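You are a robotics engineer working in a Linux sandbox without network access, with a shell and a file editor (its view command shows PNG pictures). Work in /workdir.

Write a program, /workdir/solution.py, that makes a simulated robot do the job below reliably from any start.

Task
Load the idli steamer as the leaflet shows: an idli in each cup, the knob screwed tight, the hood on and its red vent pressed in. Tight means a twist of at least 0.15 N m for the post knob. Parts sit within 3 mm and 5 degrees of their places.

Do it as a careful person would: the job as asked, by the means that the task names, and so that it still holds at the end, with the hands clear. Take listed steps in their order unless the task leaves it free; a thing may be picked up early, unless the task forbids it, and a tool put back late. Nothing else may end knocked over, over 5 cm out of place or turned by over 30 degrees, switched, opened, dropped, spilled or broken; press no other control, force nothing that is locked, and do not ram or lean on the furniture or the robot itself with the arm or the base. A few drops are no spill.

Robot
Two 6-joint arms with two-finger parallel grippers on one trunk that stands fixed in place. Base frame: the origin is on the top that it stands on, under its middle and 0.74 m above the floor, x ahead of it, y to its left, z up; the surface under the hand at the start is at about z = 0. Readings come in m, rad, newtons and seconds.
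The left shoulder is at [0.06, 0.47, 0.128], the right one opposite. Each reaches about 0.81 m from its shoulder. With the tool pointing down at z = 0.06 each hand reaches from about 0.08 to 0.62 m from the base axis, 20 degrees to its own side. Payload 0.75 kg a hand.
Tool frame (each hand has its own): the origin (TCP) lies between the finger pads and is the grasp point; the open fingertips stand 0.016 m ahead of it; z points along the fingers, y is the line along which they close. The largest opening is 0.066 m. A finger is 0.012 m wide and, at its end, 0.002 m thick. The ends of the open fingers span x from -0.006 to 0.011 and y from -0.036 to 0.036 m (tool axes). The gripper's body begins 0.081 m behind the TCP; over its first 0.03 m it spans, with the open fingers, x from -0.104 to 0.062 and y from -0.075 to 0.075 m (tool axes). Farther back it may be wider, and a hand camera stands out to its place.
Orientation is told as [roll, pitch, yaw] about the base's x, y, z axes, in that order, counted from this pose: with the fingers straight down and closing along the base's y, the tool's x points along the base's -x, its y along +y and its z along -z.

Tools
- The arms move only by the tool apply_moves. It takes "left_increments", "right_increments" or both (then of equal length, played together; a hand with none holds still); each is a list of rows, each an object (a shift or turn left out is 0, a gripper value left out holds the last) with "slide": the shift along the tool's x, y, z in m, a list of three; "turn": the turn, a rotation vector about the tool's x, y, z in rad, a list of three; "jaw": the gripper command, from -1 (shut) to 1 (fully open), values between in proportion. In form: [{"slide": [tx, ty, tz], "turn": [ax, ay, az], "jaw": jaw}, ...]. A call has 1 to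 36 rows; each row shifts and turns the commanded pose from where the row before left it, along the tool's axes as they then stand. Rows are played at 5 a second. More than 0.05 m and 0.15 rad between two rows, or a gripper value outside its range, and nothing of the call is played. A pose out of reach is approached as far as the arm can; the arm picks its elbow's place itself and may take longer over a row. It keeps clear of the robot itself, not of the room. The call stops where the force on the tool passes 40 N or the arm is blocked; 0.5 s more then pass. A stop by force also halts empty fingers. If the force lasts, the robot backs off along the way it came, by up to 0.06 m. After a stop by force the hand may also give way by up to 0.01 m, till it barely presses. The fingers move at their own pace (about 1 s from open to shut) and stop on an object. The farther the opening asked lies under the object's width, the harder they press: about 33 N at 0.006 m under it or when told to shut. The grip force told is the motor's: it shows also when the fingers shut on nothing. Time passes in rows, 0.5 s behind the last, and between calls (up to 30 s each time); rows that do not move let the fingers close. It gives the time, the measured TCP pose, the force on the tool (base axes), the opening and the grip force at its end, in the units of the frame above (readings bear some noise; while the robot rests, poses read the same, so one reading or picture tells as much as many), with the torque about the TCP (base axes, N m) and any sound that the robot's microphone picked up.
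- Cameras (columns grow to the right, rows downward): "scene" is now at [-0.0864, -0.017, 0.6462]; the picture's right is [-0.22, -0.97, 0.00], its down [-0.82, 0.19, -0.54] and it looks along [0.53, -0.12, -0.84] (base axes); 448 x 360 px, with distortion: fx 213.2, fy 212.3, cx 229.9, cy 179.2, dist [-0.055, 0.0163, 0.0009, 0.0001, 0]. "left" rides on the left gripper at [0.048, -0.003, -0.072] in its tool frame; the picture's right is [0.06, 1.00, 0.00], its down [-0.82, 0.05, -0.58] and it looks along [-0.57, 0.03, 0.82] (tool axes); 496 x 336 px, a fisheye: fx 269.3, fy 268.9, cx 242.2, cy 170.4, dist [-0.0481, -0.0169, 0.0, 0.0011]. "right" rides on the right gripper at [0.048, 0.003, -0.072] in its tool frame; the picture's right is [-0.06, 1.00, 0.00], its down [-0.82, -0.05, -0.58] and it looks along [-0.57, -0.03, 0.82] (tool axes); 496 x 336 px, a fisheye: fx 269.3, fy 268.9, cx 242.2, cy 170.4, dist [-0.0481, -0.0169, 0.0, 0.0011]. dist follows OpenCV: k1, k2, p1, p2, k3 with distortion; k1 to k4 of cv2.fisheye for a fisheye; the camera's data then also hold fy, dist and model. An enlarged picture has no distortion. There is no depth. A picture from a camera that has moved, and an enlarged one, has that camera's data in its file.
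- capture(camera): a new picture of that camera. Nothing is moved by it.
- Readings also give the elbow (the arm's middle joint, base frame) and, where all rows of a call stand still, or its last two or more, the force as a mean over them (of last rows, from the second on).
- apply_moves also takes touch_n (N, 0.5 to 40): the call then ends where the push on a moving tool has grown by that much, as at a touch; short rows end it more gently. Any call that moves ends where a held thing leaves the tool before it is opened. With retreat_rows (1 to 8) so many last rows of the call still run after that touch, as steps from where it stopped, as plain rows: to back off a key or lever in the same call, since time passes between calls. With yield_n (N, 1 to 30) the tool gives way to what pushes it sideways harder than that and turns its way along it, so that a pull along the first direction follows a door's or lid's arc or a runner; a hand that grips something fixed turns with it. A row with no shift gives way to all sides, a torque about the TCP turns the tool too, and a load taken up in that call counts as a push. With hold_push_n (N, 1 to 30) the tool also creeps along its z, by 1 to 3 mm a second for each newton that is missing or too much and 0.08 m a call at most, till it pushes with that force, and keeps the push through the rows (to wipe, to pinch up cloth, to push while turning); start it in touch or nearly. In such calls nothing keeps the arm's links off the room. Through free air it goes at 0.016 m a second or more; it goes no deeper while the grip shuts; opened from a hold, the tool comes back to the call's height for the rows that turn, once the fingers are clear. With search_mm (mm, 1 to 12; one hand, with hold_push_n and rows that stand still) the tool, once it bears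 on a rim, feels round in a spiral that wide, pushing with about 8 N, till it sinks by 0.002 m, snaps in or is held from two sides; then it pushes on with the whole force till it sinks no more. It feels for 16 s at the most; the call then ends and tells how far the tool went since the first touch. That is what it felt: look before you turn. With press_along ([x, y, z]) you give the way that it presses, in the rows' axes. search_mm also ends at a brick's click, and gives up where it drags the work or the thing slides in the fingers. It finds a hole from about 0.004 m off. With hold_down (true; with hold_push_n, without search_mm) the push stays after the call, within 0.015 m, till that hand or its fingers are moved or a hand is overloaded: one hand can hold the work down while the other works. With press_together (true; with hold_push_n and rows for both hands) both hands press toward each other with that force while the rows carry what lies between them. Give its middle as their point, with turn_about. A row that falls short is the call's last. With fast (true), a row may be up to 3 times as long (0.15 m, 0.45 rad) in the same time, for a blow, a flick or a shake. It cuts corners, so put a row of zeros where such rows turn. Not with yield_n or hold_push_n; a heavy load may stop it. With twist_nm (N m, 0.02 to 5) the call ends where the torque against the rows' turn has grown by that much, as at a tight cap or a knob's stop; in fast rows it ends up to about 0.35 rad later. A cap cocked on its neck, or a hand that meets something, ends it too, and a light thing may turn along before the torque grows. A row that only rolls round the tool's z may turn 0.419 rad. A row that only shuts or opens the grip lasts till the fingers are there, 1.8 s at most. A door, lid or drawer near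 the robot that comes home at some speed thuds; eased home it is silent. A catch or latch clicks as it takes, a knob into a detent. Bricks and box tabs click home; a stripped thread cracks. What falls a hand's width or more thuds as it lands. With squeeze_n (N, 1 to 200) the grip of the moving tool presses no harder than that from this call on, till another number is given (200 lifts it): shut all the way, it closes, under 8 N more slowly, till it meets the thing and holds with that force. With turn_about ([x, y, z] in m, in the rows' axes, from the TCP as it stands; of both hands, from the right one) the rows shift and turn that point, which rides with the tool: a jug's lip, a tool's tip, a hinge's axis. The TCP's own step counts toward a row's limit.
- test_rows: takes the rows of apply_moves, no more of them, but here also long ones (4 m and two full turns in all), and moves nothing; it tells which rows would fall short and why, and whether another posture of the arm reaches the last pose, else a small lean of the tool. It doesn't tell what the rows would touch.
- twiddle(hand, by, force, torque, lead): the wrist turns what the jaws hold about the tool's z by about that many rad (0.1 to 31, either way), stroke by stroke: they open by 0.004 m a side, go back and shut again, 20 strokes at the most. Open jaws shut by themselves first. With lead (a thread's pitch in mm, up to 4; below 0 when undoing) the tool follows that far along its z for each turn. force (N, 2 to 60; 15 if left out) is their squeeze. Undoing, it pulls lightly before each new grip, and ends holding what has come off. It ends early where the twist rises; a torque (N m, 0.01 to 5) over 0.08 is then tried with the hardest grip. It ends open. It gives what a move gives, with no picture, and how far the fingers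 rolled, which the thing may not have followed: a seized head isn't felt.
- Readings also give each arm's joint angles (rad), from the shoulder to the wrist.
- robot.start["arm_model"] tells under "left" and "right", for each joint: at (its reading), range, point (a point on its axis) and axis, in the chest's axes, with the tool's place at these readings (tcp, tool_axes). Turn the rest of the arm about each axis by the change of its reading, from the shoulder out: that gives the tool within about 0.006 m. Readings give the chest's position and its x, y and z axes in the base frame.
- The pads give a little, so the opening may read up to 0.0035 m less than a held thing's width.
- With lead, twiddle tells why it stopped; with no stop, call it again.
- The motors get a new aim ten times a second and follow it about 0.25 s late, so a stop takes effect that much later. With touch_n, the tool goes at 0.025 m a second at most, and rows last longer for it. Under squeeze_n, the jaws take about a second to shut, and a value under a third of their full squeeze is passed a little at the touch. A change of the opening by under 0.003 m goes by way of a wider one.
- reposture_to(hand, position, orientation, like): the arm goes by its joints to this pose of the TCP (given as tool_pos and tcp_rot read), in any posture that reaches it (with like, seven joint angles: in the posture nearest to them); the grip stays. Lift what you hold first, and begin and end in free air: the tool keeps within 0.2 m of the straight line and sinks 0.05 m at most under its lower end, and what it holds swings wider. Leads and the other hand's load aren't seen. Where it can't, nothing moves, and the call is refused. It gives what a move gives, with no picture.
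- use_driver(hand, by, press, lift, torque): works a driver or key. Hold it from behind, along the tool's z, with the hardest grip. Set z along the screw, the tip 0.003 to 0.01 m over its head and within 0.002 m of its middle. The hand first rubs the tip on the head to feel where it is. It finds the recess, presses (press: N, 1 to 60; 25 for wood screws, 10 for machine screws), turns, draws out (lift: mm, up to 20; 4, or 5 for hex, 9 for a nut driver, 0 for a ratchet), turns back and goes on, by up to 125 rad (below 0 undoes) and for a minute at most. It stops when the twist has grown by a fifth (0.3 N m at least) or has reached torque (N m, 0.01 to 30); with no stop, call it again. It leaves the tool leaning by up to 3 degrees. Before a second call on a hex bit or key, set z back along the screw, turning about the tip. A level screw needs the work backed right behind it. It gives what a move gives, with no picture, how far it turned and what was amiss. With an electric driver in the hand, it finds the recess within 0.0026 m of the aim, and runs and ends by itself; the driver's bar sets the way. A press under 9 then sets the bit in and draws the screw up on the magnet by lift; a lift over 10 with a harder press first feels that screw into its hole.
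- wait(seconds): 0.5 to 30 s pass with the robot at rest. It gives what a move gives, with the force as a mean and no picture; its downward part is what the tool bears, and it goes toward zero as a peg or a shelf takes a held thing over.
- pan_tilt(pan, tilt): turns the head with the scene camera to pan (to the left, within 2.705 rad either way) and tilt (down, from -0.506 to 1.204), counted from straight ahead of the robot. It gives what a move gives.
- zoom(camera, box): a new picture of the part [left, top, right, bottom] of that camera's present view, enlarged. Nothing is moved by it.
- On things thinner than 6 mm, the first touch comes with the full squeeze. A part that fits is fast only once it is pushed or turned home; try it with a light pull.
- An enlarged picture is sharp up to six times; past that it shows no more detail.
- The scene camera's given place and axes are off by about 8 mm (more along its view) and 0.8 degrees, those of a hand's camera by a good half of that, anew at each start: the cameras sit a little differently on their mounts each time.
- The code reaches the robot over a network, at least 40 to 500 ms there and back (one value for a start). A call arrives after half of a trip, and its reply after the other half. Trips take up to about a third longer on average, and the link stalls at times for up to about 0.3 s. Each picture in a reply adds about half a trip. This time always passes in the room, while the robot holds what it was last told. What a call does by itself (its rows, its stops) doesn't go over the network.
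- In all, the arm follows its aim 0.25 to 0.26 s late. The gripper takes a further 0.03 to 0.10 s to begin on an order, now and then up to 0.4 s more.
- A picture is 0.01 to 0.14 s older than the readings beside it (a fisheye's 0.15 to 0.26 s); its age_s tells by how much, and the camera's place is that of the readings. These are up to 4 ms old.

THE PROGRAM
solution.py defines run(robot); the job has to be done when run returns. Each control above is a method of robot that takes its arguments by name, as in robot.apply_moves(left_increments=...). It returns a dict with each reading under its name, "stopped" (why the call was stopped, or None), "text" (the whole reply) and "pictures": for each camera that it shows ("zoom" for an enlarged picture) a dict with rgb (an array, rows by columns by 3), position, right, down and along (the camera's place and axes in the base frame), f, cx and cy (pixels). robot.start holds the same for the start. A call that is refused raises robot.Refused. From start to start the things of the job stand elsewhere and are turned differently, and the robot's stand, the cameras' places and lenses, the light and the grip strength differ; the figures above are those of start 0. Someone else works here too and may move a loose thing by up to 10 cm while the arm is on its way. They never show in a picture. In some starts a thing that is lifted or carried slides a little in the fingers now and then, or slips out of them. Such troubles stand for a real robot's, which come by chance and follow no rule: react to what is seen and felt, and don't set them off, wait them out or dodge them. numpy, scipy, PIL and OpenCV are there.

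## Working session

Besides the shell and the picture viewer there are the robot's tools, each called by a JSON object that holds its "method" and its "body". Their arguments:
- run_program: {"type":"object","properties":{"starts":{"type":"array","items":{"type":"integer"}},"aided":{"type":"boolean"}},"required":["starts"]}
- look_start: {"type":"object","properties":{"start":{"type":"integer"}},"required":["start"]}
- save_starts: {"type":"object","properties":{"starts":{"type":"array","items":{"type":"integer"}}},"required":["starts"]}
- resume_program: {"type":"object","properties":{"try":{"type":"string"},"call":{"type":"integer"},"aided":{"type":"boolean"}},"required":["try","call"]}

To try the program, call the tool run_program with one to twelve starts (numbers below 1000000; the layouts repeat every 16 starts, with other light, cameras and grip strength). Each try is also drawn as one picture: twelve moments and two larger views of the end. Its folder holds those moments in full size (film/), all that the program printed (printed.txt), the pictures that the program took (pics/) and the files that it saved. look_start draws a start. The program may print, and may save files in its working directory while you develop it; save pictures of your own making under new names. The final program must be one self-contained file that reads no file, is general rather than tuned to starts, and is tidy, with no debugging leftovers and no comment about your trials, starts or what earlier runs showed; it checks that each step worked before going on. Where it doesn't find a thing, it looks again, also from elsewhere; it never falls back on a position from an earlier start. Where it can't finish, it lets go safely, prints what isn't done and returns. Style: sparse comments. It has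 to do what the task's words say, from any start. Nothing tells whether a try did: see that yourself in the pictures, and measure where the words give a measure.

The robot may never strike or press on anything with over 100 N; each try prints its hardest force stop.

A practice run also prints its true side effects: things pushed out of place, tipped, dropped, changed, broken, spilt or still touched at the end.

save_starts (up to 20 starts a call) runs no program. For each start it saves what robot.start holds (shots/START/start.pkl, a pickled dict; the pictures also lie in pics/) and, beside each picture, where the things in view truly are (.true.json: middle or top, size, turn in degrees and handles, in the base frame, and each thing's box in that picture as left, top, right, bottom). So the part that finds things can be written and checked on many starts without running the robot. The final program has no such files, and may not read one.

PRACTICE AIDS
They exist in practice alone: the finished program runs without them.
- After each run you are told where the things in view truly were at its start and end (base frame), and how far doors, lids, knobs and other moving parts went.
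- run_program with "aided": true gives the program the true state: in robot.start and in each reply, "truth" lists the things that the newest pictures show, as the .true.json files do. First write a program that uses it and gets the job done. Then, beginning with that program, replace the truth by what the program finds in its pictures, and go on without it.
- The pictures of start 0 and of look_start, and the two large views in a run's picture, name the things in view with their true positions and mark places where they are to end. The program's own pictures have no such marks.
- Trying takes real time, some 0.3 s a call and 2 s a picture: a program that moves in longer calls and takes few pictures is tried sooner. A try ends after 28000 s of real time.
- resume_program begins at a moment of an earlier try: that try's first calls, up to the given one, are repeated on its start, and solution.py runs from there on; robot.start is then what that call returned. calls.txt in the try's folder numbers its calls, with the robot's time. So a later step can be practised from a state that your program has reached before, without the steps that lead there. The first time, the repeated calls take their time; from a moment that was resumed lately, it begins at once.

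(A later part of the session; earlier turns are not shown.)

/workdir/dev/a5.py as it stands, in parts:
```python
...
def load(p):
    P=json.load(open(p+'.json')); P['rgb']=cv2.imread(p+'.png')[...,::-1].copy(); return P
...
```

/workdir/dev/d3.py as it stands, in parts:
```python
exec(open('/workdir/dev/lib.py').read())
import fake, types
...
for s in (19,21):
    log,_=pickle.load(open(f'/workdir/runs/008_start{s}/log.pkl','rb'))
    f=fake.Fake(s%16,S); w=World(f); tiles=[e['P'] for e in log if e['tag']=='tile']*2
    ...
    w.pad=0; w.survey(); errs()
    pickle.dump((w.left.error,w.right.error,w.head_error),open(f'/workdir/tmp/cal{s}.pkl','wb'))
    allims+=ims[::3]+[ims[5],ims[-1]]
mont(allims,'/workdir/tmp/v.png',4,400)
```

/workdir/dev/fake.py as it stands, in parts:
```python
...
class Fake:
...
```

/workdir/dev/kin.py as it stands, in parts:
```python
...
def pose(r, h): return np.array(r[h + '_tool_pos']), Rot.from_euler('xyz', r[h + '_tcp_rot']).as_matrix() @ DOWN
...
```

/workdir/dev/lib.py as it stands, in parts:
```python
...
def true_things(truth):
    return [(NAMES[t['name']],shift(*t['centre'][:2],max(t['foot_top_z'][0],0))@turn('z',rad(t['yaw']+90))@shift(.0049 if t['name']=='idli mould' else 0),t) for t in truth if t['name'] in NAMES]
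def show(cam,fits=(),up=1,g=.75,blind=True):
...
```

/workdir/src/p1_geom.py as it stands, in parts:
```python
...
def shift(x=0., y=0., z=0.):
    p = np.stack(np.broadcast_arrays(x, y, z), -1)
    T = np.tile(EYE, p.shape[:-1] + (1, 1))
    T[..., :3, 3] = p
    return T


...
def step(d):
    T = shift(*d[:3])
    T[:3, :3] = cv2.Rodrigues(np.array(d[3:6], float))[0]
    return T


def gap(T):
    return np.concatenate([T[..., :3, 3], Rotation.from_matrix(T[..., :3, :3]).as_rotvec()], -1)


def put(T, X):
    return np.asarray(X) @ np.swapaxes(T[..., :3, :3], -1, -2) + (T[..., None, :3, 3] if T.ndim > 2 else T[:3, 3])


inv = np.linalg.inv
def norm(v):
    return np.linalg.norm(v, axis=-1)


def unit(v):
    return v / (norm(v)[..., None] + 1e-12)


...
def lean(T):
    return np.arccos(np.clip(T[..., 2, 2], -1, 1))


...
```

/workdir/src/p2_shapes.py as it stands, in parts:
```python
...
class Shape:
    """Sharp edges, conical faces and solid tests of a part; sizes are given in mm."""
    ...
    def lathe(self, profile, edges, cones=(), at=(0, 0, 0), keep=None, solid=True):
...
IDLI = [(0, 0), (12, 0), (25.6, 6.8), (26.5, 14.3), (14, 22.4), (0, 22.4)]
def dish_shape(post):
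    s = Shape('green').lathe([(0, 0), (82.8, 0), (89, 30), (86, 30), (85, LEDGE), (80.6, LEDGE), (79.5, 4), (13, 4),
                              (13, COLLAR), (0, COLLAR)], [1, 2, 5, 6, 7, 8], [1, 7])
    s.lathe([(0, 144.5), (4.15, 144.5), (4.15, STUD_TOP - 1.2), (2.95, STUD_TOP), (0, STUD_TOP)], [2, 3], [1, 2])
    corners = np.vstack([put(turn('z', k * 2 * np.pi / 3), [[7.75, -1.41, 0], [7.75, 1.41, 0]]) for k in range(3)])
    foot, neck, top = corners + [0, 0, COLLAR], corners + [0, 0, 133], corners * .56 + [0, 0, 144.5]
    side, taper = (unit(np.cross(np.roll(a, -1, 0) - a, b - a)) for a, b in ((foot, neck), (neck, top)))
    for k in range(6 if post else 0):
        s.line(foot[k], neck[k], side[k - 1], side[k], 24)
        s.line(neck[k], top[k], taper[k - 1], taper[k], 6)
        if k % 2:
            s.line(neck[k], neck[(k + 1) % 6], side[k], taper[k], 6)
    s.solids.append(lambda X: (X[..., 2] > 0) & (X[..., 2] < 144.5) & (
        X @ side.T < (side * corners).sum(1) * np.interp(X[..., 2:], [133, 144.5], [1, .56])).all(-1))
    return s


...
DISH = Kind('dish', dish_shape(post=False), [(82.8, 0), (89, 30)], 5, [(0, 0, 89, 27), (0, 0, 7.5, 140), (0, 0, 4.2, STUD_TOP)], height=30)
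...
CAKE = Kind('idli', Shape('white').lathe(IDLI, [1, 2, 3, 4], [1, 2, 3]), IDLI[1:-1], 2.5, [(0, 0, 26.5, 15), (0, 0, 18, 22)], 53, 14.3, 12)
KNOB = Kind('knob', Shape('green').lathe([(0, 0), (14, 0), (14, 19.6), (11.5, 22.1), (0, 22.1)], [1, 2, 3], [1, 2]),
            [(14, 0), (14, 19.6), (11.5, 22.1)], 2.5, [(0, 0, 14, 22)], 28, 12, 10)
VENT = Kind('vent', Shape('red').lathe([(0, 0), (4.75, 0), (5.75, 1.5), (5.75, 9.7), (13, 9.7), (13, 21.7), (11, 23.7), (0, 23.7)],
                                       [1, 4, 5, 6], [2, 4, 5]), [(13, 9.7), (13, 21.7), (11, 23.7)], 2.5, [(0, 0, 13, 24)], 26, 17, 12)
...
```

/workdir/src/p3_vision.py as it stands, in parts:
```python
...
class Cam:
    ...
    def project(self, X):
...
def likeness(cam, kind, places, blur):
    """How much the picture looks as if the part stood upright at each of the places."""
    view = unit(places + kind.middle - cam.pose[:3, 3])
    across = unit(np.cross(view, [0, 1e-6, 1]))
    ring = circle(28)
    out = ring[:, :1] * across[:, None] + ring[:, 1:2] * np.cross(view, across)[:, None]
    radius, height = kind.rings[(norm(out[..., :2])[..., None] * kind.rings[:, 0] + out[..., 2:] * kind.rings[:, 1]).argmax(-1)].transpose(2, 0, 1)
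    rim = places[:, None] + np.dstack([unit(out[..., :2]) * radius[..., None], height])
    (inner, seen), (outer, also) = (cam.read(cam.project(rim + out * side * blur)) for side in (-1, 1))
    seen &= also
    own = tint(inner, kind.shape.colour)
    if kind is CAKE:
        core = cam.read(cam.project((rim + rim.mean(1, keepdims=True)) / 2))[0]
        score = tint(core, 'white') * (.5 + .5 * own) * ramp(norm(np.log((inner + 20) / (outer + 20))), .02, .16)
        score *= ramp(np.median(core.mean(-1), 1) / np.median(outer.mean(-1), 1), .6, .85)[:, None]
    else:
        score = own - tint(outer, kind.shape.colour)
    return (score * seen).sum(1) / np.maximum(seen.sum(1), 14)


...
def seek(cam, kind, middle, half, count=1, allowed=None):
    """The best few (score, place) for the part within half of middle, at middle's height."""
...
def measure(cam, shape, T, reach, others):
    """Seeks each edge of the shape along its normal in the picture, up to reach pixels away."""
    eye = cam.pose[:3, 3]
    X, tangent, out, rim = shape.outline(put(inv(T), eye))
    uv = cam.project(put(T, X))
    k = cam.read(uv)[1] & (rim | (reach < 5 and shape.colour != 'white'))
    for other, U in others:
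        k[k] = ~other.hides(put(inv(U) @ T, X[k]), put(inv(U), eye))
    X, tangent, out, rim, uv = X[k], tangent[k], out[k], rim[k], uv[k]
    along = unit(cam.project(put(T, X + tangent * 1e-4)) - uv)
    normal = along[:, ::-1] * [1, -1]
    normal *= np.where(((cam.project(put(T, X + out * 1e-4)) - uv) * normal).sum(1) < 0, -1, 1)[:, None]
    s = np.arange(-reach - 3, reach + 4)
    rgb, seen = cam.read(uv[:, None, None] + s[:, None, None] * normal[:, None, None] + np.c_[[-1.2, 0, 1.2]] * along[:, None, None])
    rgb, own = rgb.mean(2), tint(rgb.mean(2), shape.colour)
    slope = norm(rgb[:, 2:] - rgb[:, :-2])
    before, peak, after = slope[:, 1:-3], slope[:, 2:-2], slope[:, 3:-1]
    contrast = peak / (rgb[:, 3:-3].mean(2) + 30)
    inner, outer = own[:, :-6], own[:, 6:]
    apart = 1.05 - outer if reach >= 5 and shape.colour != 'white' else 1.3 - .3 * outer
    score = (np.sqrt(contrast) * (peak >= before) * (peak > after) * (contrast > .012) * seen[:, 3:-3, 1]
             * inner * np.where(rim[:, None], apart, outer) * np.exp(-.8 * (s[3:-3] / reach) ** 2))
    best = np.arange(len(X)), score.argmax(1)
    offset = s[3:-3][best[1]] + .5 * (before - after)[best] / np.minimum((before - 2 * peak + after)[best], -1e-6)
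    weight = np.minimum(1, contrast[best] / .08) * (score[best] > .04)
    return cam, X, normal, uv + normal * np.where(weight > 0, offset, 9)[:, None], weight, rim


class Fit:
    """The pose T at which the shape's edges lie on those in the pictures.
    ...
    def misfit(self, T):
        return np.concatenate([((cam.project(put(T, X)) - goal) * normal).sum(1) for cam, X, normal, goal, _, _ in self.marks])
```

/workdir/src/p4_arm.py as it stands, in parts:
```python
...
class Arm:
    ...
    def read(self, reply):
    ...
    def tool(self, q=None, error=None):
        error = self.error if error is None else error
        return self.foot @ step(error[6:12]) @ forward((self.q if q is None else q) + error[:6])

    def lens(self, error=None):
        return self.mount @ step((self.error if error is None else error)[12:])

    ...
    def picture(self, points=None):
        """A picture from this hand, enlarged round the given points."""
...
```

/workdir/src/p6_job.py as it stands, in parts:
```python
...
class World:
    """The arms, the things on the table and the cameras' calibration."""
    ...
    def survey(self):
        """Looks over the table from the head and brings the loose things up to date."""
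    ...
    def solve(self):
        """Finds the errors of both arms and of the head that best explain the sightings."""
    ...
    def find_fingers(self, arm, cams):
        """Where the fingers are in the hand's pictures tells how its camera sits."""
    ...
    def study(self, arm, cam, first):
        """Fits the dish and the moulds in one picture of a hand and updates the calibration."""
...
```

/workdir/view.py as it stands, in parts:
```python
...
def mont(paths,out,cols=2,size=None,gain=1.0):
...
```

View /workdir/runs/008_start19/film.png

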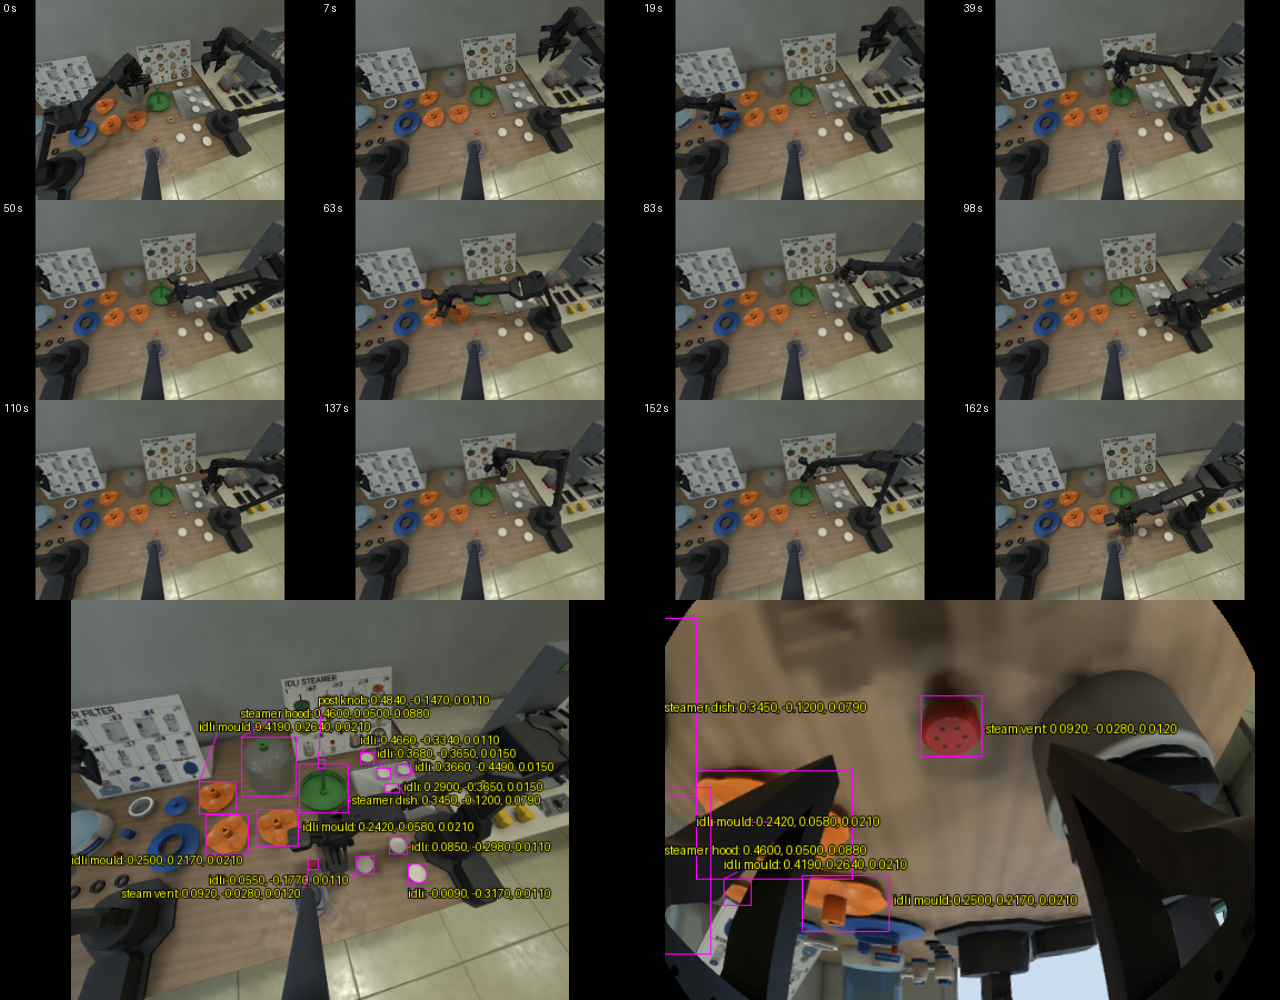

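```bash
cd /workdir && cat > dev/f1.py <<'EOF'
exec(open('/workdir/dev/lib.py').read())
import fake, types
S=types.SimpleNamespace(**globals())
ims=[]
for s in (19,21):
    log,_=pickle.load(open(f'/workdir/runs/008_start{s}/log.pkl','rb'))
    f=fake.Fake(s%16,S); w=World(f)
    for a in w.arms: a.mount=log[0]['mount'][a.side]
    w.left.error,w.right.error,w.head_error=pickle.load(open(f'/workdir/tmp/cal{s}.pkl','rb'))
    th=true_things(log[0]['truth']); D=[T for k,T,_ in th if k is DISH][0]
    arm=w.right
    for e in [e for e in log if e['tag']=='cal' and e['side']=='right'][:3:2]:
        arm.q,arm.width=e['q'],e['width']; f.capture=lambda camera: dict(pictures={'right':e['P']})
        c=arm.picture()
        ft=Fit([c],DISH.shape,D,[9,7,5,4,3,2,2],ANYWHERE)
        print(ft.share,gap(inv(D)@ft.T)*1000)
        im=show(c,[ft],up=3); uv=c.project(put(D,[0,0,.04]))*3
        x0=int(np.clip(uv[0]-400,0,im.shape[1]-800)); ims.append(im[:760,x0:x0+800])
mont(ims,'/workdir/tmp/v.png',2,800)
EOF
python3 dev/f1.py
```

```text
0.5591397849462365 [ -0.29   3.91  -1.61   0.18   4.21 -18.44]
0.7751937984496124 [ -0.35   3.79   0.59  -0.75   3.16 -81.19]
0.4756756756756757 [-0.55  2.73 -0.63 -7.11  3.22 28.51]
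0.7088122605363985 [  1.25   2.25   0.77  -3.18  -2.69 -75.6 ]
```

View /workdir/tmp/v.png

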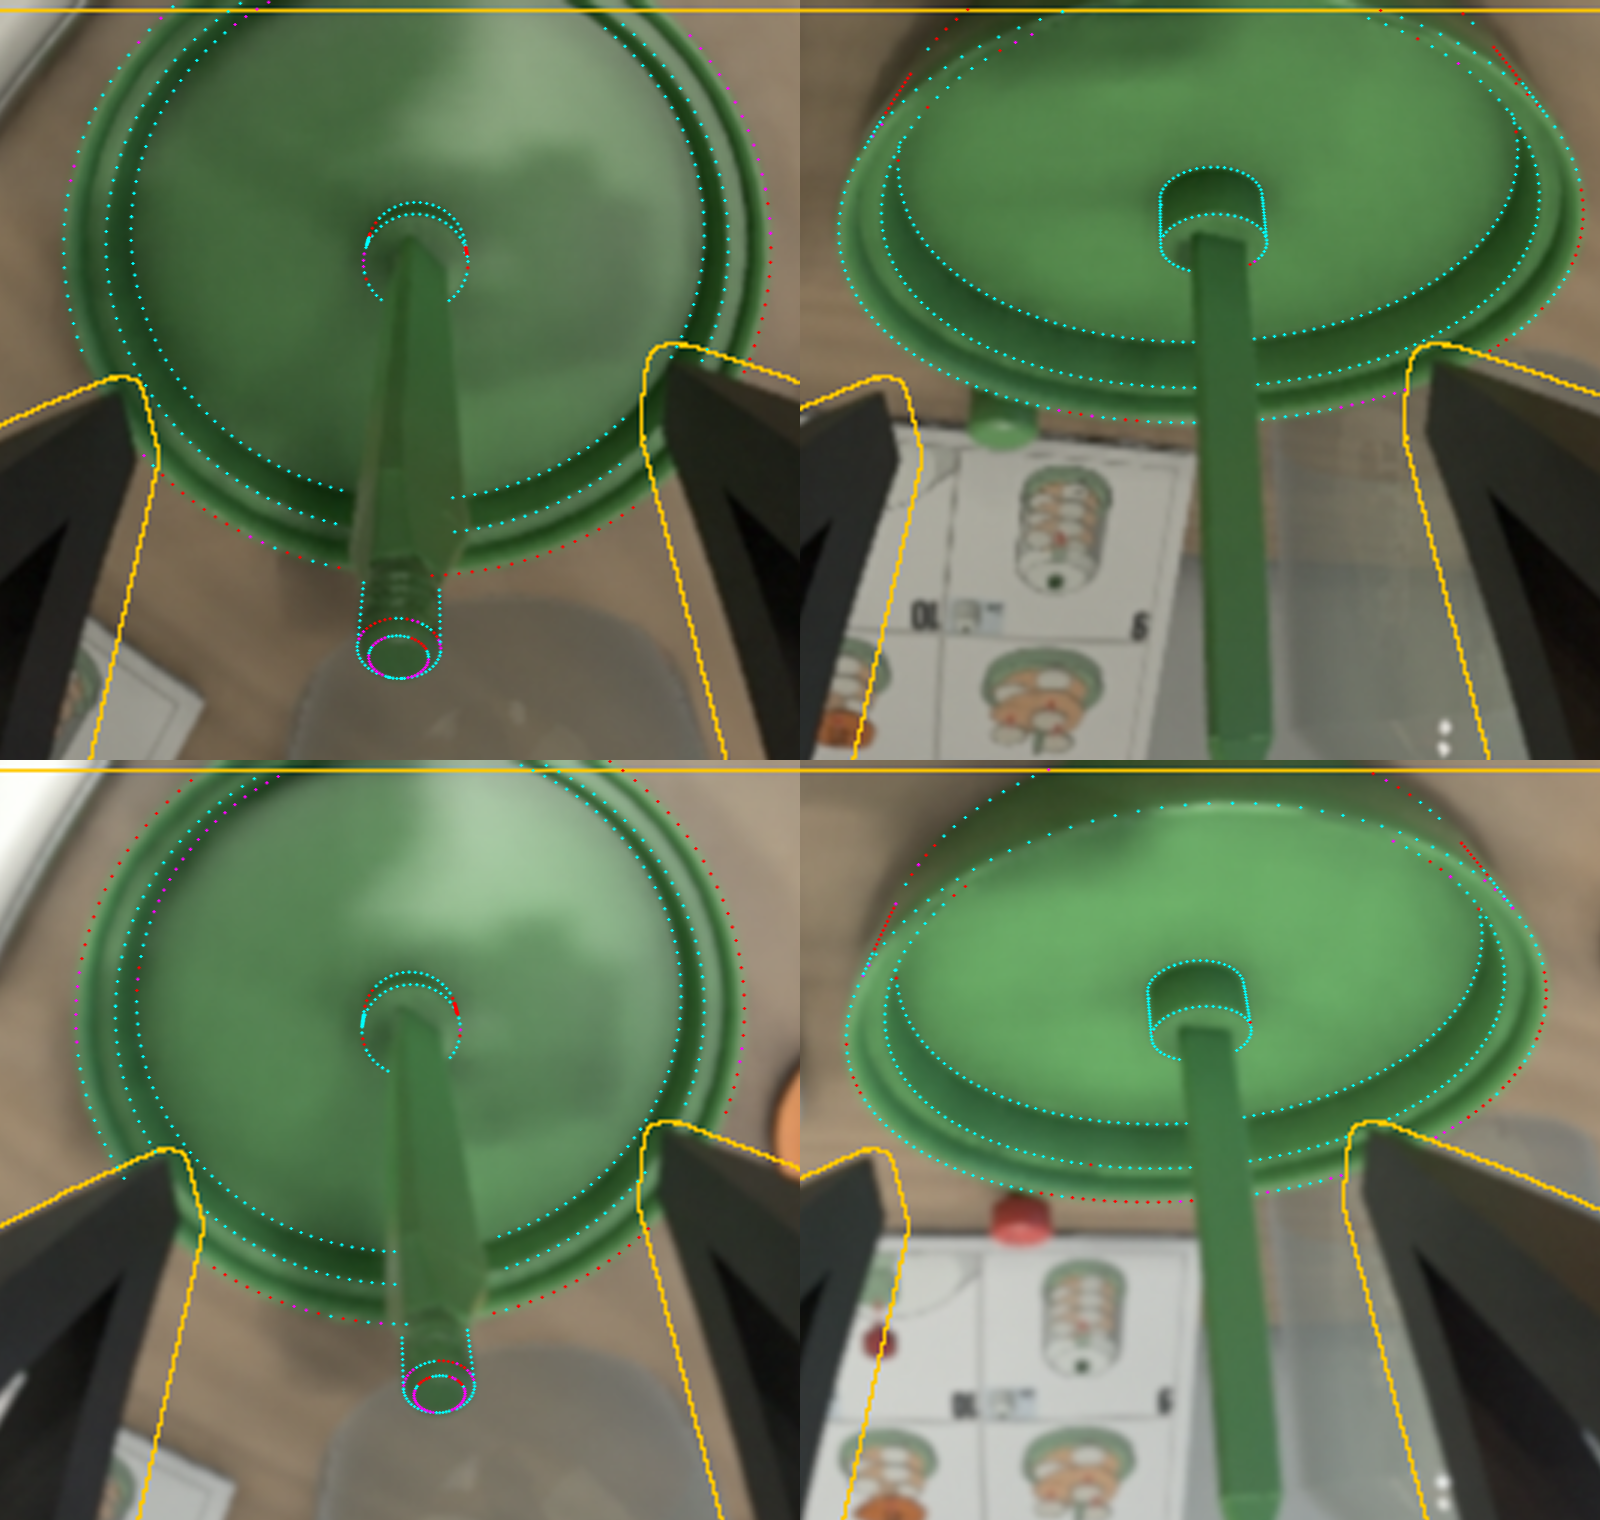

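```bash
cd /workdir && python3 - <<'EOF'
import re
p='src/p3_vision.py'; s=open(p).read()
s=s.replace("""    slope = norm(rgb[:, 2:] - rgb[:, :-2])
""","""    change, hue = rgb[:, 2:] - rgb[:, :-2], unit(rgb[:, 1:-1])
    if shape.colour in ('green', 'orange', 'red'):      # a change of colour counts for more than one of shade
        change = 2 * change - 1.4 * hue * (change * hue).sum(-1, keepdims=True)
    slope = norm(change)
""")
s=s.replace("np.median(core.mean(-1), 1) / np.median(outer.mean(-1), 1)","np.median(core.mean(-1), 1) / (np.median(outer.mean(-1), 1) + 1)")
open(p,'w').write(s)
p='src/p2_shapes.py'; s=open(p).read()
s=s.replace("[1, 2, 5, 6, 7, 8], [1, 7])","[1, 2, 5, 6, 7, 8], [7])")
open(p,'w').write(s)
EOF
python3 dev/f1.py; python3 dev/d3.py 2>&1 | sed 's/np.float64//g;s/np.int64//g' | tail -70
```

```text
0.7978142076502732 [-0.15  4.03 -2.27 -1.44  6.03 16.83]
0.933920704845815 [ -0.42   3.7    0.72  -0.93   3.49 -25.98]
0.8216216216216217 [-0.24  2.76 -1.61 -8.8   2.93 31.64]
0.8820960698689956 [  0.99   2.17   0.88  -4.86  -2.44 -39.62]
survey 1.4901344776153564 [[ 0.53 -0.47 -0.05]
 [ 0.53  0.3   0.8 ]]
  dish [-0.  5.]
  mould [-3.  4.] [-4.  5.] [-3.  5.]
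  hood [2. 6.]
  knob [2. 4.]
  vent [-1.  6.]
  idli [-2.  3.] [-1.  3.] [-1.  5.] [ 2. -1.] [2. 1.] [2. 2.] [3. 1.] [ 3. -1.] [3. 1.]
left 1 [((0.95), (194))] 0.4
left 3 [((0.97), (236)), ((0.84), (173)), ((0.92), (129))] 0.5
left 3 [((0.96), (181)), ((1.0), (124)), ((0.9), (187))] 0.5
left 3 [((0.97), (200)), ((0.85), (179)), ((0.92), (107))] 0.4
left 2 [((0.99), (235)), ((0.76), (80))] 0.4
fingers 0.9953488372093023 [ 2.76 -0.14  1.21 -2.02  1.38  2.86]
[-0.69  0.51 -0.33  2.44  1.37 -1.14] [-0.4   0.16 -2.19 -1.   -4.72 -0.75  2.71  1.5  -5.84 11.12  5.81 -0.01] [1.13 0.74 1.1  0.57 0.67 0.31]
right 1 [((0.8), (190))] 0.5
right 1 [((0.95), (184))] 0.4
right 2 [((0.92), (228)), ((0.96), (90))] 0.5
right 1 [((0.84), (219))] 0.6
right 2 [((0.98), (216)), ((0.89), (183))] 0.5
right 2 [((0.98), (201)), ((0.93), (59))] 0.5
right 3 [((0.97), (198)), ((0.89), (101)), ((0.83), (174))] 0.6
fingers 0.9817275747508306 [ 3.64 -0.09 -0.59 -0.96  0.24  3.28]
[-0.48  0.16 -0.29  1.23  0.68 -0.61] [-0.87  0.07  0.8  -9.79 -2.31 -0.52  3.34  0.49  3.29  2.41  2.43 -2.97] [1.44 1.05 1.22 0.76 0.64 0.59]
  dish [-1.  3.]
  mould [-3.  2.] [-2.  2.] [-2.  2.]
  hood [-2.  3.]
  knob [-1.  3.]
  vent [-0.  2.]
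  idli [0. 0.] [1. 1.] [0. 2.] [ 4. -3.] [ 3. -1.] [1. 2.] [ 4. -0.] [ 7. -3.] [ 4. -0.]
survey 1.152768611907959 [[ 0.57 -0.5  -0.09]
 [ 0.57  0.26  0.8 ]]
  dish [ 1. 12.]
  mould [-7. 12.] [-3. 11.] [-6. 10.]
  hood [-6. 12.]
  knob [-2. 11.]
  vent [-6. 15.]
  idli [-1.  9.] [-0. 11.] [-4. 18.] [-1. 17.] [-3. 21.] [ 1. 13.] [ 1. 12.] [-2. 20.] [-0. 15.]
left 1 [((0.96), (197))] 0.3
left 2 [((0.97), (230)), ((0.9), (175)), ((0.56), (152))] 0.4
left 3 [((0.92), (182)), ((1.0), (139)), ((0.91), (152))] 0.4
left 3 [((0.95), (199)), ((0.97), (177)), ((0.88), (145))] 0.4
left 1 [((0.96), (212))] 0.3
fingers 1.0 [ 2.54  0.31 -0.24  1.25  4.31  2.76]
[-0.42  0.19  0.17  1.1  -0.92 -0.99] [-3.    0.46 -1.32 -2.29 -2.83 -0.46  2.58  7.65  0.23  6.43  8.99  3.59] [1.23 1.14 1.13 0.47 0.48 0.35]
right 2 [((0.82), (187)), ((0.98), (111))] 0.5
right 1 [((0.87), (190))] 0.4
right 1 [((0.89), (237))] 0.4
right 2 [((0.83), (219)), ((0.94), (62))] 0.5
right 2 [((0.98), (207)), ((0.86), (178))] 0.4
right 2 [((0.97), (195)), ((0.91), (54))] 0.5
right 2 [((0.96), (195)), ((0.58), (129)), ((0.83), (149))] 0.5
right 3 [((0.99), (282)), ((0.84), (131)), ((0.38), (94)), ((0.98), (135))] 0.6
fingers 0.9767441860465116 [ 2.93 -0.04  0.3  -5.23  0.62  4.2 ]
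[-1.07  0.55  0.47  3.98  0.42  0.94] [  0.59  -2.79   3.09   0.15 -11.39  -1.17   2.4   -0.4   -8.49  -8.44   2.82  -3.64] [1.64 1.36 1.39 1.04 0.9  0.73]
  dish [-2.  2.]
  mould [-2.  1.] [0. 2.] [-1.  1.]
  hood [-2.  2.]
  knob [0. 2.]
  vent [-4.  3.]
  idli [1. 1.] [1. 2.] [-3.  5.] [-0.  4.] [-3.  7.] [1. 2.] [2. 1.] [-0.  2.] [0. 2.]
```

```bash
cd /workdir && sed -i "s/    if shape.colour in ('green', 'orange', 'red'):      # a change of colour counts for more than one of shade/    if shape.colour == 'green':     # about as bright as the table: a change of colour counts for more than one of shade/" src/p3_vision.py && cat > dev/f2.py <<'EOF'
# calibrate all six logged starts, store, and print physical residuals
exec(open('/workdir/dev/lib.py').read())
import fake, types
S=types.SimpleNamespace(**globals())
for s in (16,18,19,21,25,28):
    try: log,_=pickle.load(open(f'/workdir/runs/008_start{s}/log.pkl','rb'))
    except Exception as e: print(s,e); continue
    f=fake.Fake(s%16,S); w=World(f); tiles=[e['P'] for e in log if e['tag']=='tile']*2
    f.capture=lambda camera: dict(pictures={'scene':log[0]['P']}); it=itertools.cycle(tiles[:4]); f.zoom=lambda camera,box: dict(pictures={'zoom':next(it)})
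    for a in w.arms: a.mount=log[0]['mount'][a.side]
    w.park=lambda arm:None
    cam=w.survey()
    for side in ('left','right'):
        arm=getattr(w,side); cams=[]
        for e in log:
            if e['tag']=='cal' and e['side']==side:
                arm.q,arm.width=e['q'],e['width']; f.capture=lambda camera: dict(pictures={side:e['P']})
                c=arm.picture(); cams.append(c)
                first=min(w.marks,key=lambda t:norm(c.project(t.place+[0,0,.025])-[240,85])); w.study(arm,c,first)
        ft=w.find_fingers(arm,cams); r=w.solve()
    for (who,q,m,seen,root),rr in zip(w.sightings,r):
        if m<0: continue
        eye=w.head.pose@step(w.head_error) if who=='head' else getattr(w,who).tool(q)@getattr(w,who).lens()
        T=eye@inv(seen); U=w.marks[m].T
        print(s,who,m,np.degrees(q).round(0),'d',((T-U)[:3,3]*1000).round(1),'rot',np.degrees(gap(T@inv(U))[3:]).round(1),'range %.0f'%(norm(seen[:3,3])*1000),'r %.1f'%norm(rr))
    pickle.dump((w.left.error,w.right.error,w.head_error),open(f'/workdir/tmp/cal{s}.pkl','wb'))
EOF
python3 dev/f2.py | grep -v left
```

```text
16 [Errno 2] No such file or directory: '/workdir/runs/008_start16/log.pkl'
18 [Errno 2] No such file or directory: '/workdir/runs/008_start18/log.pkl'
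19 head 0 [0. 0. 0. 0. 0. 0.] d [ 1.8 -0.4 -3.2] rot [ -0.1   0.1 -15.3] range 783 r 1.4
19 head 1 [0. 0. 0. 0. 0. 0.] d [-0.5 -0.4  2.1] rot [-0.1  0.1  0.1] range 725 r 1.6
19 head 2 [0. 0. 0. 0. 0. 0.] d [-0.2 -0.2 -0. ] rot [-0.   0.1 -0.1] range 867 r 0.6
19 head 3 [0. 0. 0. 0. 0. 0.] d [-0.8 -0.4  1.4] rot [-0.1 -0.2  0. ] range 764 r 1.4
19 right 0 [51. 18. 82. -1. 81.  1.] d [ 0.3  0.9 -2.5] rot [-0.2  0.2 -4.3] range 222 r 4.8
19 right 0 [ 58.  14.  88. -10.  74.  70.] d [ 0.6 -1.2 -0.9] rot [ 0.1  0.1 -1.8] range 217 r 2.6
19 right 0 [ 70.  -7. 131. -49.  36.  80.] d [-0.1  1.1  0.5] rot [-0.   0.2 -5.3] range 212 r 2.6
19 right 1 [ 70.  -7. 131. -49.  36.  80.] d [-1.4 -1.4  1.4] rot [0.1 0.1 0.3] range 284 r 2.4
19 right 0 [ 32.   2. 112.  32.  53. -74.] d [-0.1 -0.1  0.7] rot [-0.4 -0.3  2.9] range 215 r 3.8
19 right 1 [ 67.  33.  60.   6.  80. -40.] d [-0.4  0.7 -1.3] rot [-0.1 -0.1 -0.1] range 214 r 2.6
19 right 3 [ 67.  33.  60.   6.  80. -40.] d [-0.4  0.  -0.6] rot [0.2 0.1 0.2] range 315 r 1.6
19 right 3 [74. 38. 61.  0. 47. -0.] d [ 0.3 -0.   0.5] rot [ 0.2 -0.  -0. ] range 213 r 1.6
19 right 2 [74. 38. 61.  0. 47. -0.] d [-0.1 -0.1  0.5] rot [ 0.3 -0.2  0.6] range 322 r 1.5
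19 right 1 [ 84.  15. 100. -34.  44.  64.] d [ 0.1 -0.8  0.4] rot [-0.   0.1 -0. ] range 208 r 1.9
19 right 0 [ 84.  15. 100. -34.  44.  64.] d [ 3.8 -1.7 -1.9] rot [-0.   0.  -6.1] range 275 r 1.6
19 right 2 [ 84.  15. 100. -34.  44.  64.] d [ 0.4 -0.7 -0.8] rot [ 0.3 -0.3 -1.1] range 445 r 2.6
21 head 0 [0. 0. 0. 0. 0. 0.] d [ 2.4 -0.4 -3.6] rot [0.1 0.3 8.4] range 810 r 3.1
21 head 1 [0. 0. 0. 0. 0. 0.] d [ 0.4  0.3 -0.8] rot [ 0.2 -0.   0.1] range 880 r 0.9
21 head 2 [0. 0. 0. 0. 0. 0.] d [-0.2 -0.4  0.5] rot [0.3 0.  0.1] range 779 r 1.2
21 head 3 [0. 0. 0. 0. 0. 0.] d [ 1.4  0.1 -1.6] rot [ 0.2 -0.1  0.1] range 749 r 1.4
21 right 0 [45. 16. 84. -0. 80. -0.] d [ 0.6  0.7 -2.3] rot [-0.3  0.3  4.3] range 235 r 3.3
21 right 3 [45. 16. 84. -0. 80. -0.] d [ 0.2 -0.3  0.5] rot [0.1 0.3 0.3] range 310 r 1.2
21 right 0 [ 52.  12.  91. -10.  73.  70.] d [ 0.6 -0.7  0. ] rot [ 0.1 -0.   1.5] range 230 r 2.3
21 right 0 [ 64.  -8. 132. -51.  36.  82.] d [ 1.   0.2 -0.1] rot [-0.2  0.   5. ] range 222 r 2.2
21 right 0 [ 26.   0. 115.  33.  52. -76.] d [-0.6  0.5  0.7] rot [-1.  -0.  -2.9] range 229 r 4.5
21 right 3 [ 26.   0. 115.  33.  52. -76.] d [-0.2 -0.2 -0.3] rot [0.5 0.  0.5] range 370 r 1.6
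21 right 3 [ 60.  25.  72.   7.  76. -41.] d [-0.1  0.7  0.6] rot [-0.3 -0.  -0. ] range 230 r 2.3
21 right 2 [ 60.  25.  72.   7.  76. -41.] d [-0.1  0.2  0.2] rot [0.3 0.  0.2] range 332 r 1.3
21 right 2 [69. 31. 73. -0. 42.  0.] d [ 0.  -0.1  0.2] rot [ 0.1 -0.1 -0.1] range 226 r 0.9
21 right 1 [69. 31. 73. -0. 42.  0.] d [ 0.4 -0.  -0. ] rot [ 0.1 -0.4  0.3] range 328 r 1.5
21 right 3 [ 80.  10. 107. -36.  43.  67.] d [-0.3 -0.3  0.5] rot [-0.1 -0.   0.3] range 221 r 1.5
21 right 1 [ 80.  10. 107. -36.  43.  67.] d [ 5.1  4.5 -3. ] rot [ 0.4 -1.   1.2] range 457 r 2.8
21 right 3 [60. 38. 48. 10. 94. 85.] d [ 0.1  0.1 -0.3] rot [ 0.1  0.1 -0.1] range 240 r 1.0
21 right 0 [60. 38. 48. 10. 94. 85.] d [ 0.8 -2.3 -3.5] rot [ 0.   0.3 -1.2] range 323 r 3.9
21 right 2 [60. 38. 48. 10. 94. 85.] d [ 0.3  0.4 -0.6] rot [ 0.4 -0.1 -0.1] range 284 r 1.2
25 [Errno 2] No such file or directory: '/workdir/runs/008_start25/log.pkl'
28 [Errno 2] No such file or directory: '/workdir/runs/008_start28/log.pkl'
```

```bash
cd /workdir && cat > dev/f3.py <<'EOF'
exec(open('/workdir/dev/lib.py').read())
import fake, types
S=types.SimpleNamespace(**globals())
ims=[]; data=[]
for s in (19,21):
    log,_=pickle.load(open(f'/workdir/runs/008_start{s}/log.pkl','rb'))
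    f=fake.Fake(s%16,S); w=World(f)
    for a in w.arms: a.mount=log[0]['mount'][a.side]
    w.left.error,w.right.error,w.head_error=pickle.load(open(f'/workdir/tmp/cal{s}.pkl','rb'))
    arm=w.right
    for e in log:
        if not isinstance(e['tag'],tuple): continue
        name,t=e['tag']; kind=[k for k in (CAKE,KNOB,VENT) if k.name==name][0]
        arm.q,arm.width=e['q'],e['width']; f.capture=lambda camera: dict(pictures={'right':e['P']})
        c=arm.picture(); T0=true_things([t])[0][1]
        t0=time.time(); fd=seek(c,kind,T0[:3,3],.025)
        if not fd: print(s,name,'none'); ims.append(show(c)); continue
        ft=Fit([c],kind.shape,shift(*fd[0][1]),[14,9,6,4,3],(.01,.01,.004,.1,.1,.01),pivot=shift(*kind.middle))
        print(s,name,'tilt',t['tilt'],'score %.2f share %.2f'%(fd[0][0],ft.share),ft.count,(put(ft.T,[0,0,.0112])-t['centre'])*1000,'lean %.1f'%np.degrees(lean(ft.T)),'t %.2f'%(time.time()-t0))
        ims.append(show(c,[ft]))
mont(ims,'/workdir/tmp/v.png',6,330)
EOF
python3 dev/f3.py
```

```text
19 idli tilt 0 score 0.84 share 0.53 107 [-6.35  2.21  0.87] lean 3.5 t 0.02
19 idli tilt 0 score 0.95 share 0.72 89 [ 0.3  -0.42  2.02] lean 1.7 t 0.02
19 idli tilt 0 score 1.00 share 0.91 89 [-2.37  4.99  1.69] lean 2.1 t 0.02
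19 idli tilt 0 score 1.00 share 0.99 91 [-2.09  4.99  1.8 ] lean 1.6 t 0.02
19 idli tilt 0 score 0.97 share 0.96 79 [ 1.5   2.32 -0.16] lean 2.0 t 0.02
19 idli tilt 0 score 0.50 share 0.29 79 [14.88 -4.5   2.77] lean 1.1 t 0.02
19 idli tilt 0 score 0.98 share 0.99 79 [-5.57  5.03  0.33] lean 3.8 t 0.02
19 idli tilt 0 score 0.65 share 1.00 79 [ 1.28  0.9  -0.68] lean 1.0 t 0.02
19 idli tilt 0 score 1.00 share 1.00 79 [-1.87  2.54 -1.27] lean 0.7 t 0.02
19 knob tilt 0 score 0.97 share 0.87 86 [ 1.2   2.35 -0.34] lean 0.4 t 0.02
19 vent tilt 0 score 0.84 share 0.85 74 [-2.28  5.09 -0.77] lean 0.5 t 0.02
21 idli tilt 0 score 1.00 share 0.61 107 [ 0.19 -3.7   0.59] lean 2.6 t 0.02
21 idli tilt 4 score 0.95 share 0.64 90 [-5.9   6.59 -0.5 ] lean 3.5 t 0.02
21 idli tilt 0 score 1.00 share 0.97 90 [-1.26  2.45  0.87] lean 1.2 t 0.02
21 idli tilt 0 score 0.98 share 0.75 91 [-1.93  1.59  0.99] lean 3.0 t 0.02
21 idli tilt 8 score 1.00 share 0.98 91 [-1.96  3.17  0.43] lean 7.7 t 0.02
21 idli tilt 0 score 0.74 share 1.00 79 [-1.67  2.41  1.03] lean 0.4 t 0.02
21 idli tilt 0 score 1.00 share 1.00 79 [-4.21  2.82  0.75] lean 1.1 t 0.02
21 idli tilt 0 score 0.69 share 1.00 79 [-1.85  2.22  0.98] lean 1.1 t 0.02
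21 idli tilt 0 score 1.00 share 1.00 79 [-3.43  0.9   0.34] lean 2.1 t 0.02
21 knob none
21 vent tilt 0 score 1.00 share 0.97 74 [-1.39  2.45 -0.24] lean 0.2 t 0.02
```

View /workdir/tmp/v.png

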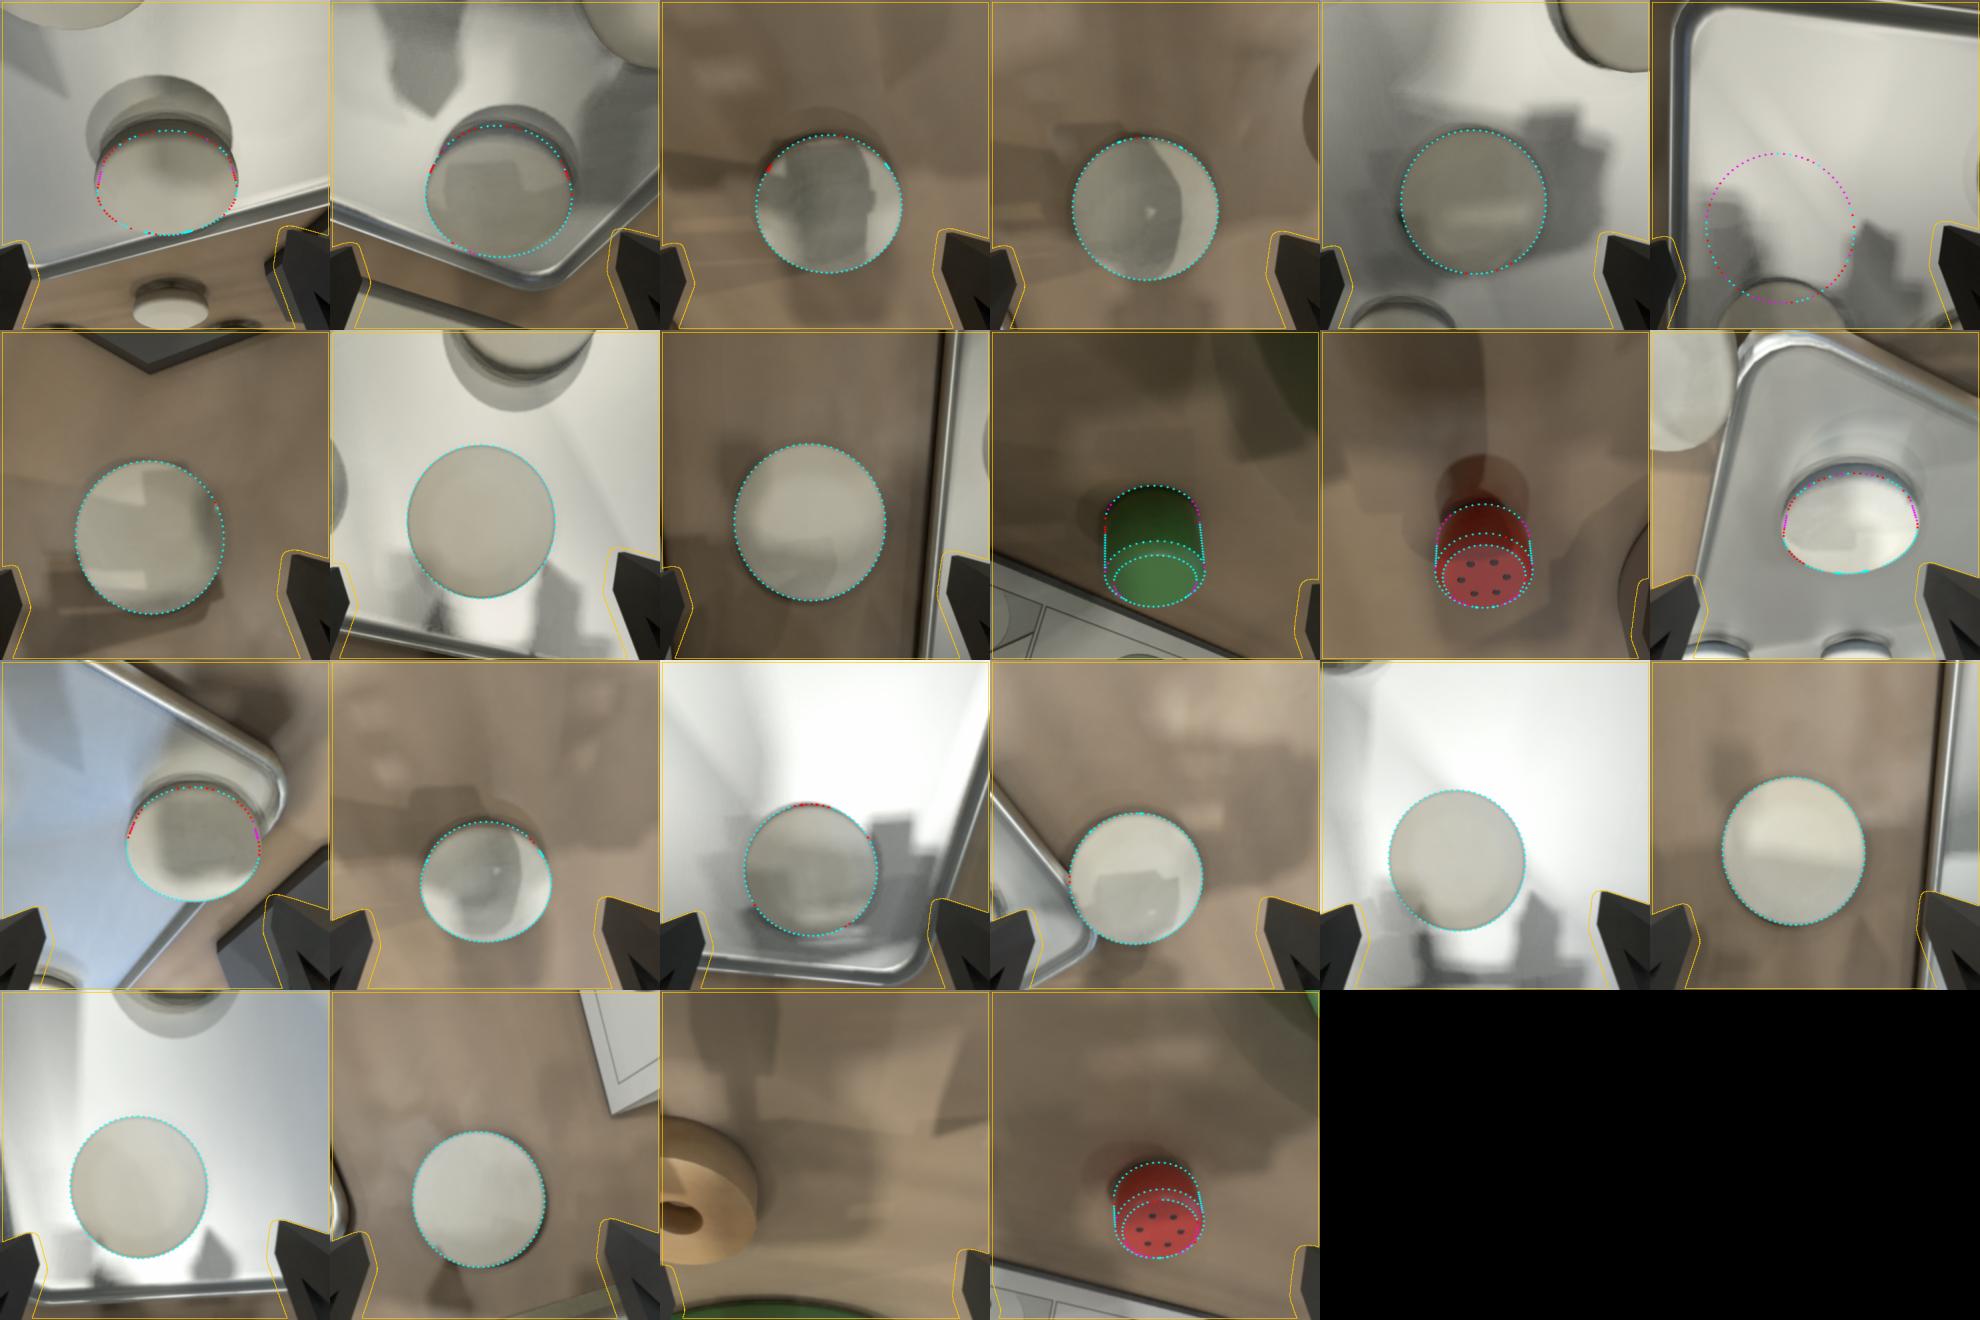

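```bash
cd /workdir && cat > dev/f4.py <<'EOF'
exec(open('/workdir/dev/lib.py').read())
import fake, types
S=types.SimpleNamespace(**globals())
data=[]
for s in (19,21):
    log,_=pickle.load(open(f'/workdir/runs/008_start{s}/log.pkl','rb'))
    f=fake.Fake(s%16,S); w=World(f)
    for a in w.arms: a.mount=log[0]['mount'][a.side]
    w.left.error,w.right.error,w.head_error=pickle.load(open(f'/workdir/tmp/cal{s}.pkl','rb'))
    arm=w.right
    for e in log:
        if not isinstance(e['tag'],tuple) or e['tag'][0]!='idli': continue
        name,t=e['tag']
        arm.q,arm.width=e['q'],e['width']; f.capture=lambda camera: dict(pictures={'right':e['P']})
        c=arm.picture(); T0=true_things([t])[0][1]
        fd=seek(c,CAKE,T0[:3,3],.025)
        if fd[0][0]>.55: data.append((c,fd[0][1],t))
def trial(P,edges,cones,pics=False):
    sh=Shape('white').lathe(P,edges,cones); out=[]; ims=[]
    for c,p,t in data:
        ft=Fit([c],sh,shift(*p),[14,9,6,4,3],(.01,.01,.004,.1,.1,.01),pivot=shift(*CAKE.middle))
        r=np.abs(ft.misfit(ft.T)); out.append((ft.share,np.median(r),put(ft.T,[0,0,.0112])[2]*1000-t['centre'][2]*1000,np.degrees(lean(ft.T))-t['tilt'])); 
        if pics: ims.append(show(c,[ft])[100:420,80:420])
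    out=np.array(out); print(P[1:-1],'share %.3f med %.3f dz %.2f+-%.2f lean %.1f'%(out[:,0].mean(),out[:,1].mean(),out[:,2].mean(),out[:,2].std(),np.abs(out[:,3]).mean()))
    if pics: print(out.T); mont([ims[i] for i in (0,1,2,8,9,11)],'/workdir/tmp/v.png',3,560)
trial(IDLI,[1,2,3,4],[1,2,3])
for z in (12,14.3,16):
  for rt in (8,14,18):
    trial([(0,z),(26.5,z),(rt,22.4),(0,22.4)],[1,2],[1])
for z in (12,14.3):
  for a in ((22,18.5),(22,19.5),(20,20)):
    trial([(0,z),(26.5,z),a,(10,22.2),(0,22.4)],[1,2,3],[1,2])
trial([(0,14.3),(26.5,14.3),(14,22.4),(0,22.4)],[1,2],[1],True)
EOF
python3 dev/f4.py
```

```text
[(12, 0), (25.6, 6.8), (26.5, 14.3), (14, 22.4)] share 0.885 med 0.258 dz 0.59+-0.85 lean 1.7
[(26.5, 12), (8, 22.4)] share 0.930 med 0.172 dz 2.93+-0.85 lean 1.9
[(26.5, 12), (14, 22.4)] share 0.924 med 0.209 dz 2.95+-0.83 lean 1.9
[(26.5, 12), (18, 22.4)] share 0.899 med 0.271 dz 3.02+-0.90 lean 2.0
[(26.5, 14.3), (8, 22.4)] share 0.929 med 0.182 dz 0.67+-0.84 lean 1.9
[(26.5, 14.3), (14, 22.4)] share 0.927 med 0.178 dz 0.66+-0.85 lean 1.9
[(26.5, 14.3), (18, 22.4)] share 0.907 med 0.249 dz 0.72+-0.85 lean 2.3
[(26.5, 16), (8, 22.4)] share 0.894 med 0.234 dz -0.82+-1.10 lean 2.1
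[(26.5, 16), (14, 22.4)] share 0.894 med 0.234 dz -0.82+-1.10 lean 2.1
[(26.5, 16), (18, 22.4)] share 0.896 med 0.223 dz -0.78+-1.19 lean 2.1
[(26.5, 12), (22, 18.5), (10, 22.2)] share 0.884 med 0.320 dz 2.97+-0.83 lean 2.1
[(26.5, 12), (22, 19.5), (10, 22.2)] share 0.872 med 0.334 dz 2.74+-0.99 lean 2.3
[(26.5, 12), (20, 20), (10, 22.2)] share 0.891 med 0.277 dz 2.93+-0.87 lean 2.1
[(26.5, 14.3), (22, 18.5), (10, 22.2)] share 0.908 med 0.239 dz 0.74+-0.87 lean 2.0
[(26.5, 14.3), (22, 19.5), (10, 22.2)] share 0.898 med 0.288 dz 0.89+-1.14 lean 2.1
[(26.5, 14.3), (20, 20), (10, 22.2)] share 0.908 med 0.239 dz 0.87+-1.11 lean 2.2
[(26.5, 14.3), (14, 22.4)] share 0.927 med 0.178 dz 0.66+-0.85 lean 1.9
[[ 0.7   0.85  0.84  0.99  0.96  0.99  1.    1.    0.85  0.96  0.8   0.86  0.97  1.    1.    1.    1.  ]
 [ 0.45  0.28  0.31  0.08  0.23  0.18  0.09  0.11  0.1   0.23  0.32  0.16  0.13  0.08  0.09  0.08  0.1 ]
 [ 0.29  1.99  1.74  1.78 -0.17  0.33 -0.68 -1.27  1.5   0.29  1.01  0.99  0.41  1.03  0.75  0.98  0.34]
 [ 0.65  1.65  4.77  1.68  2.01  3.76  0.99  0.74  2.05  1.42  4.9   2.99 -0.25  0.41  1.11  1.08  2.14]]
```

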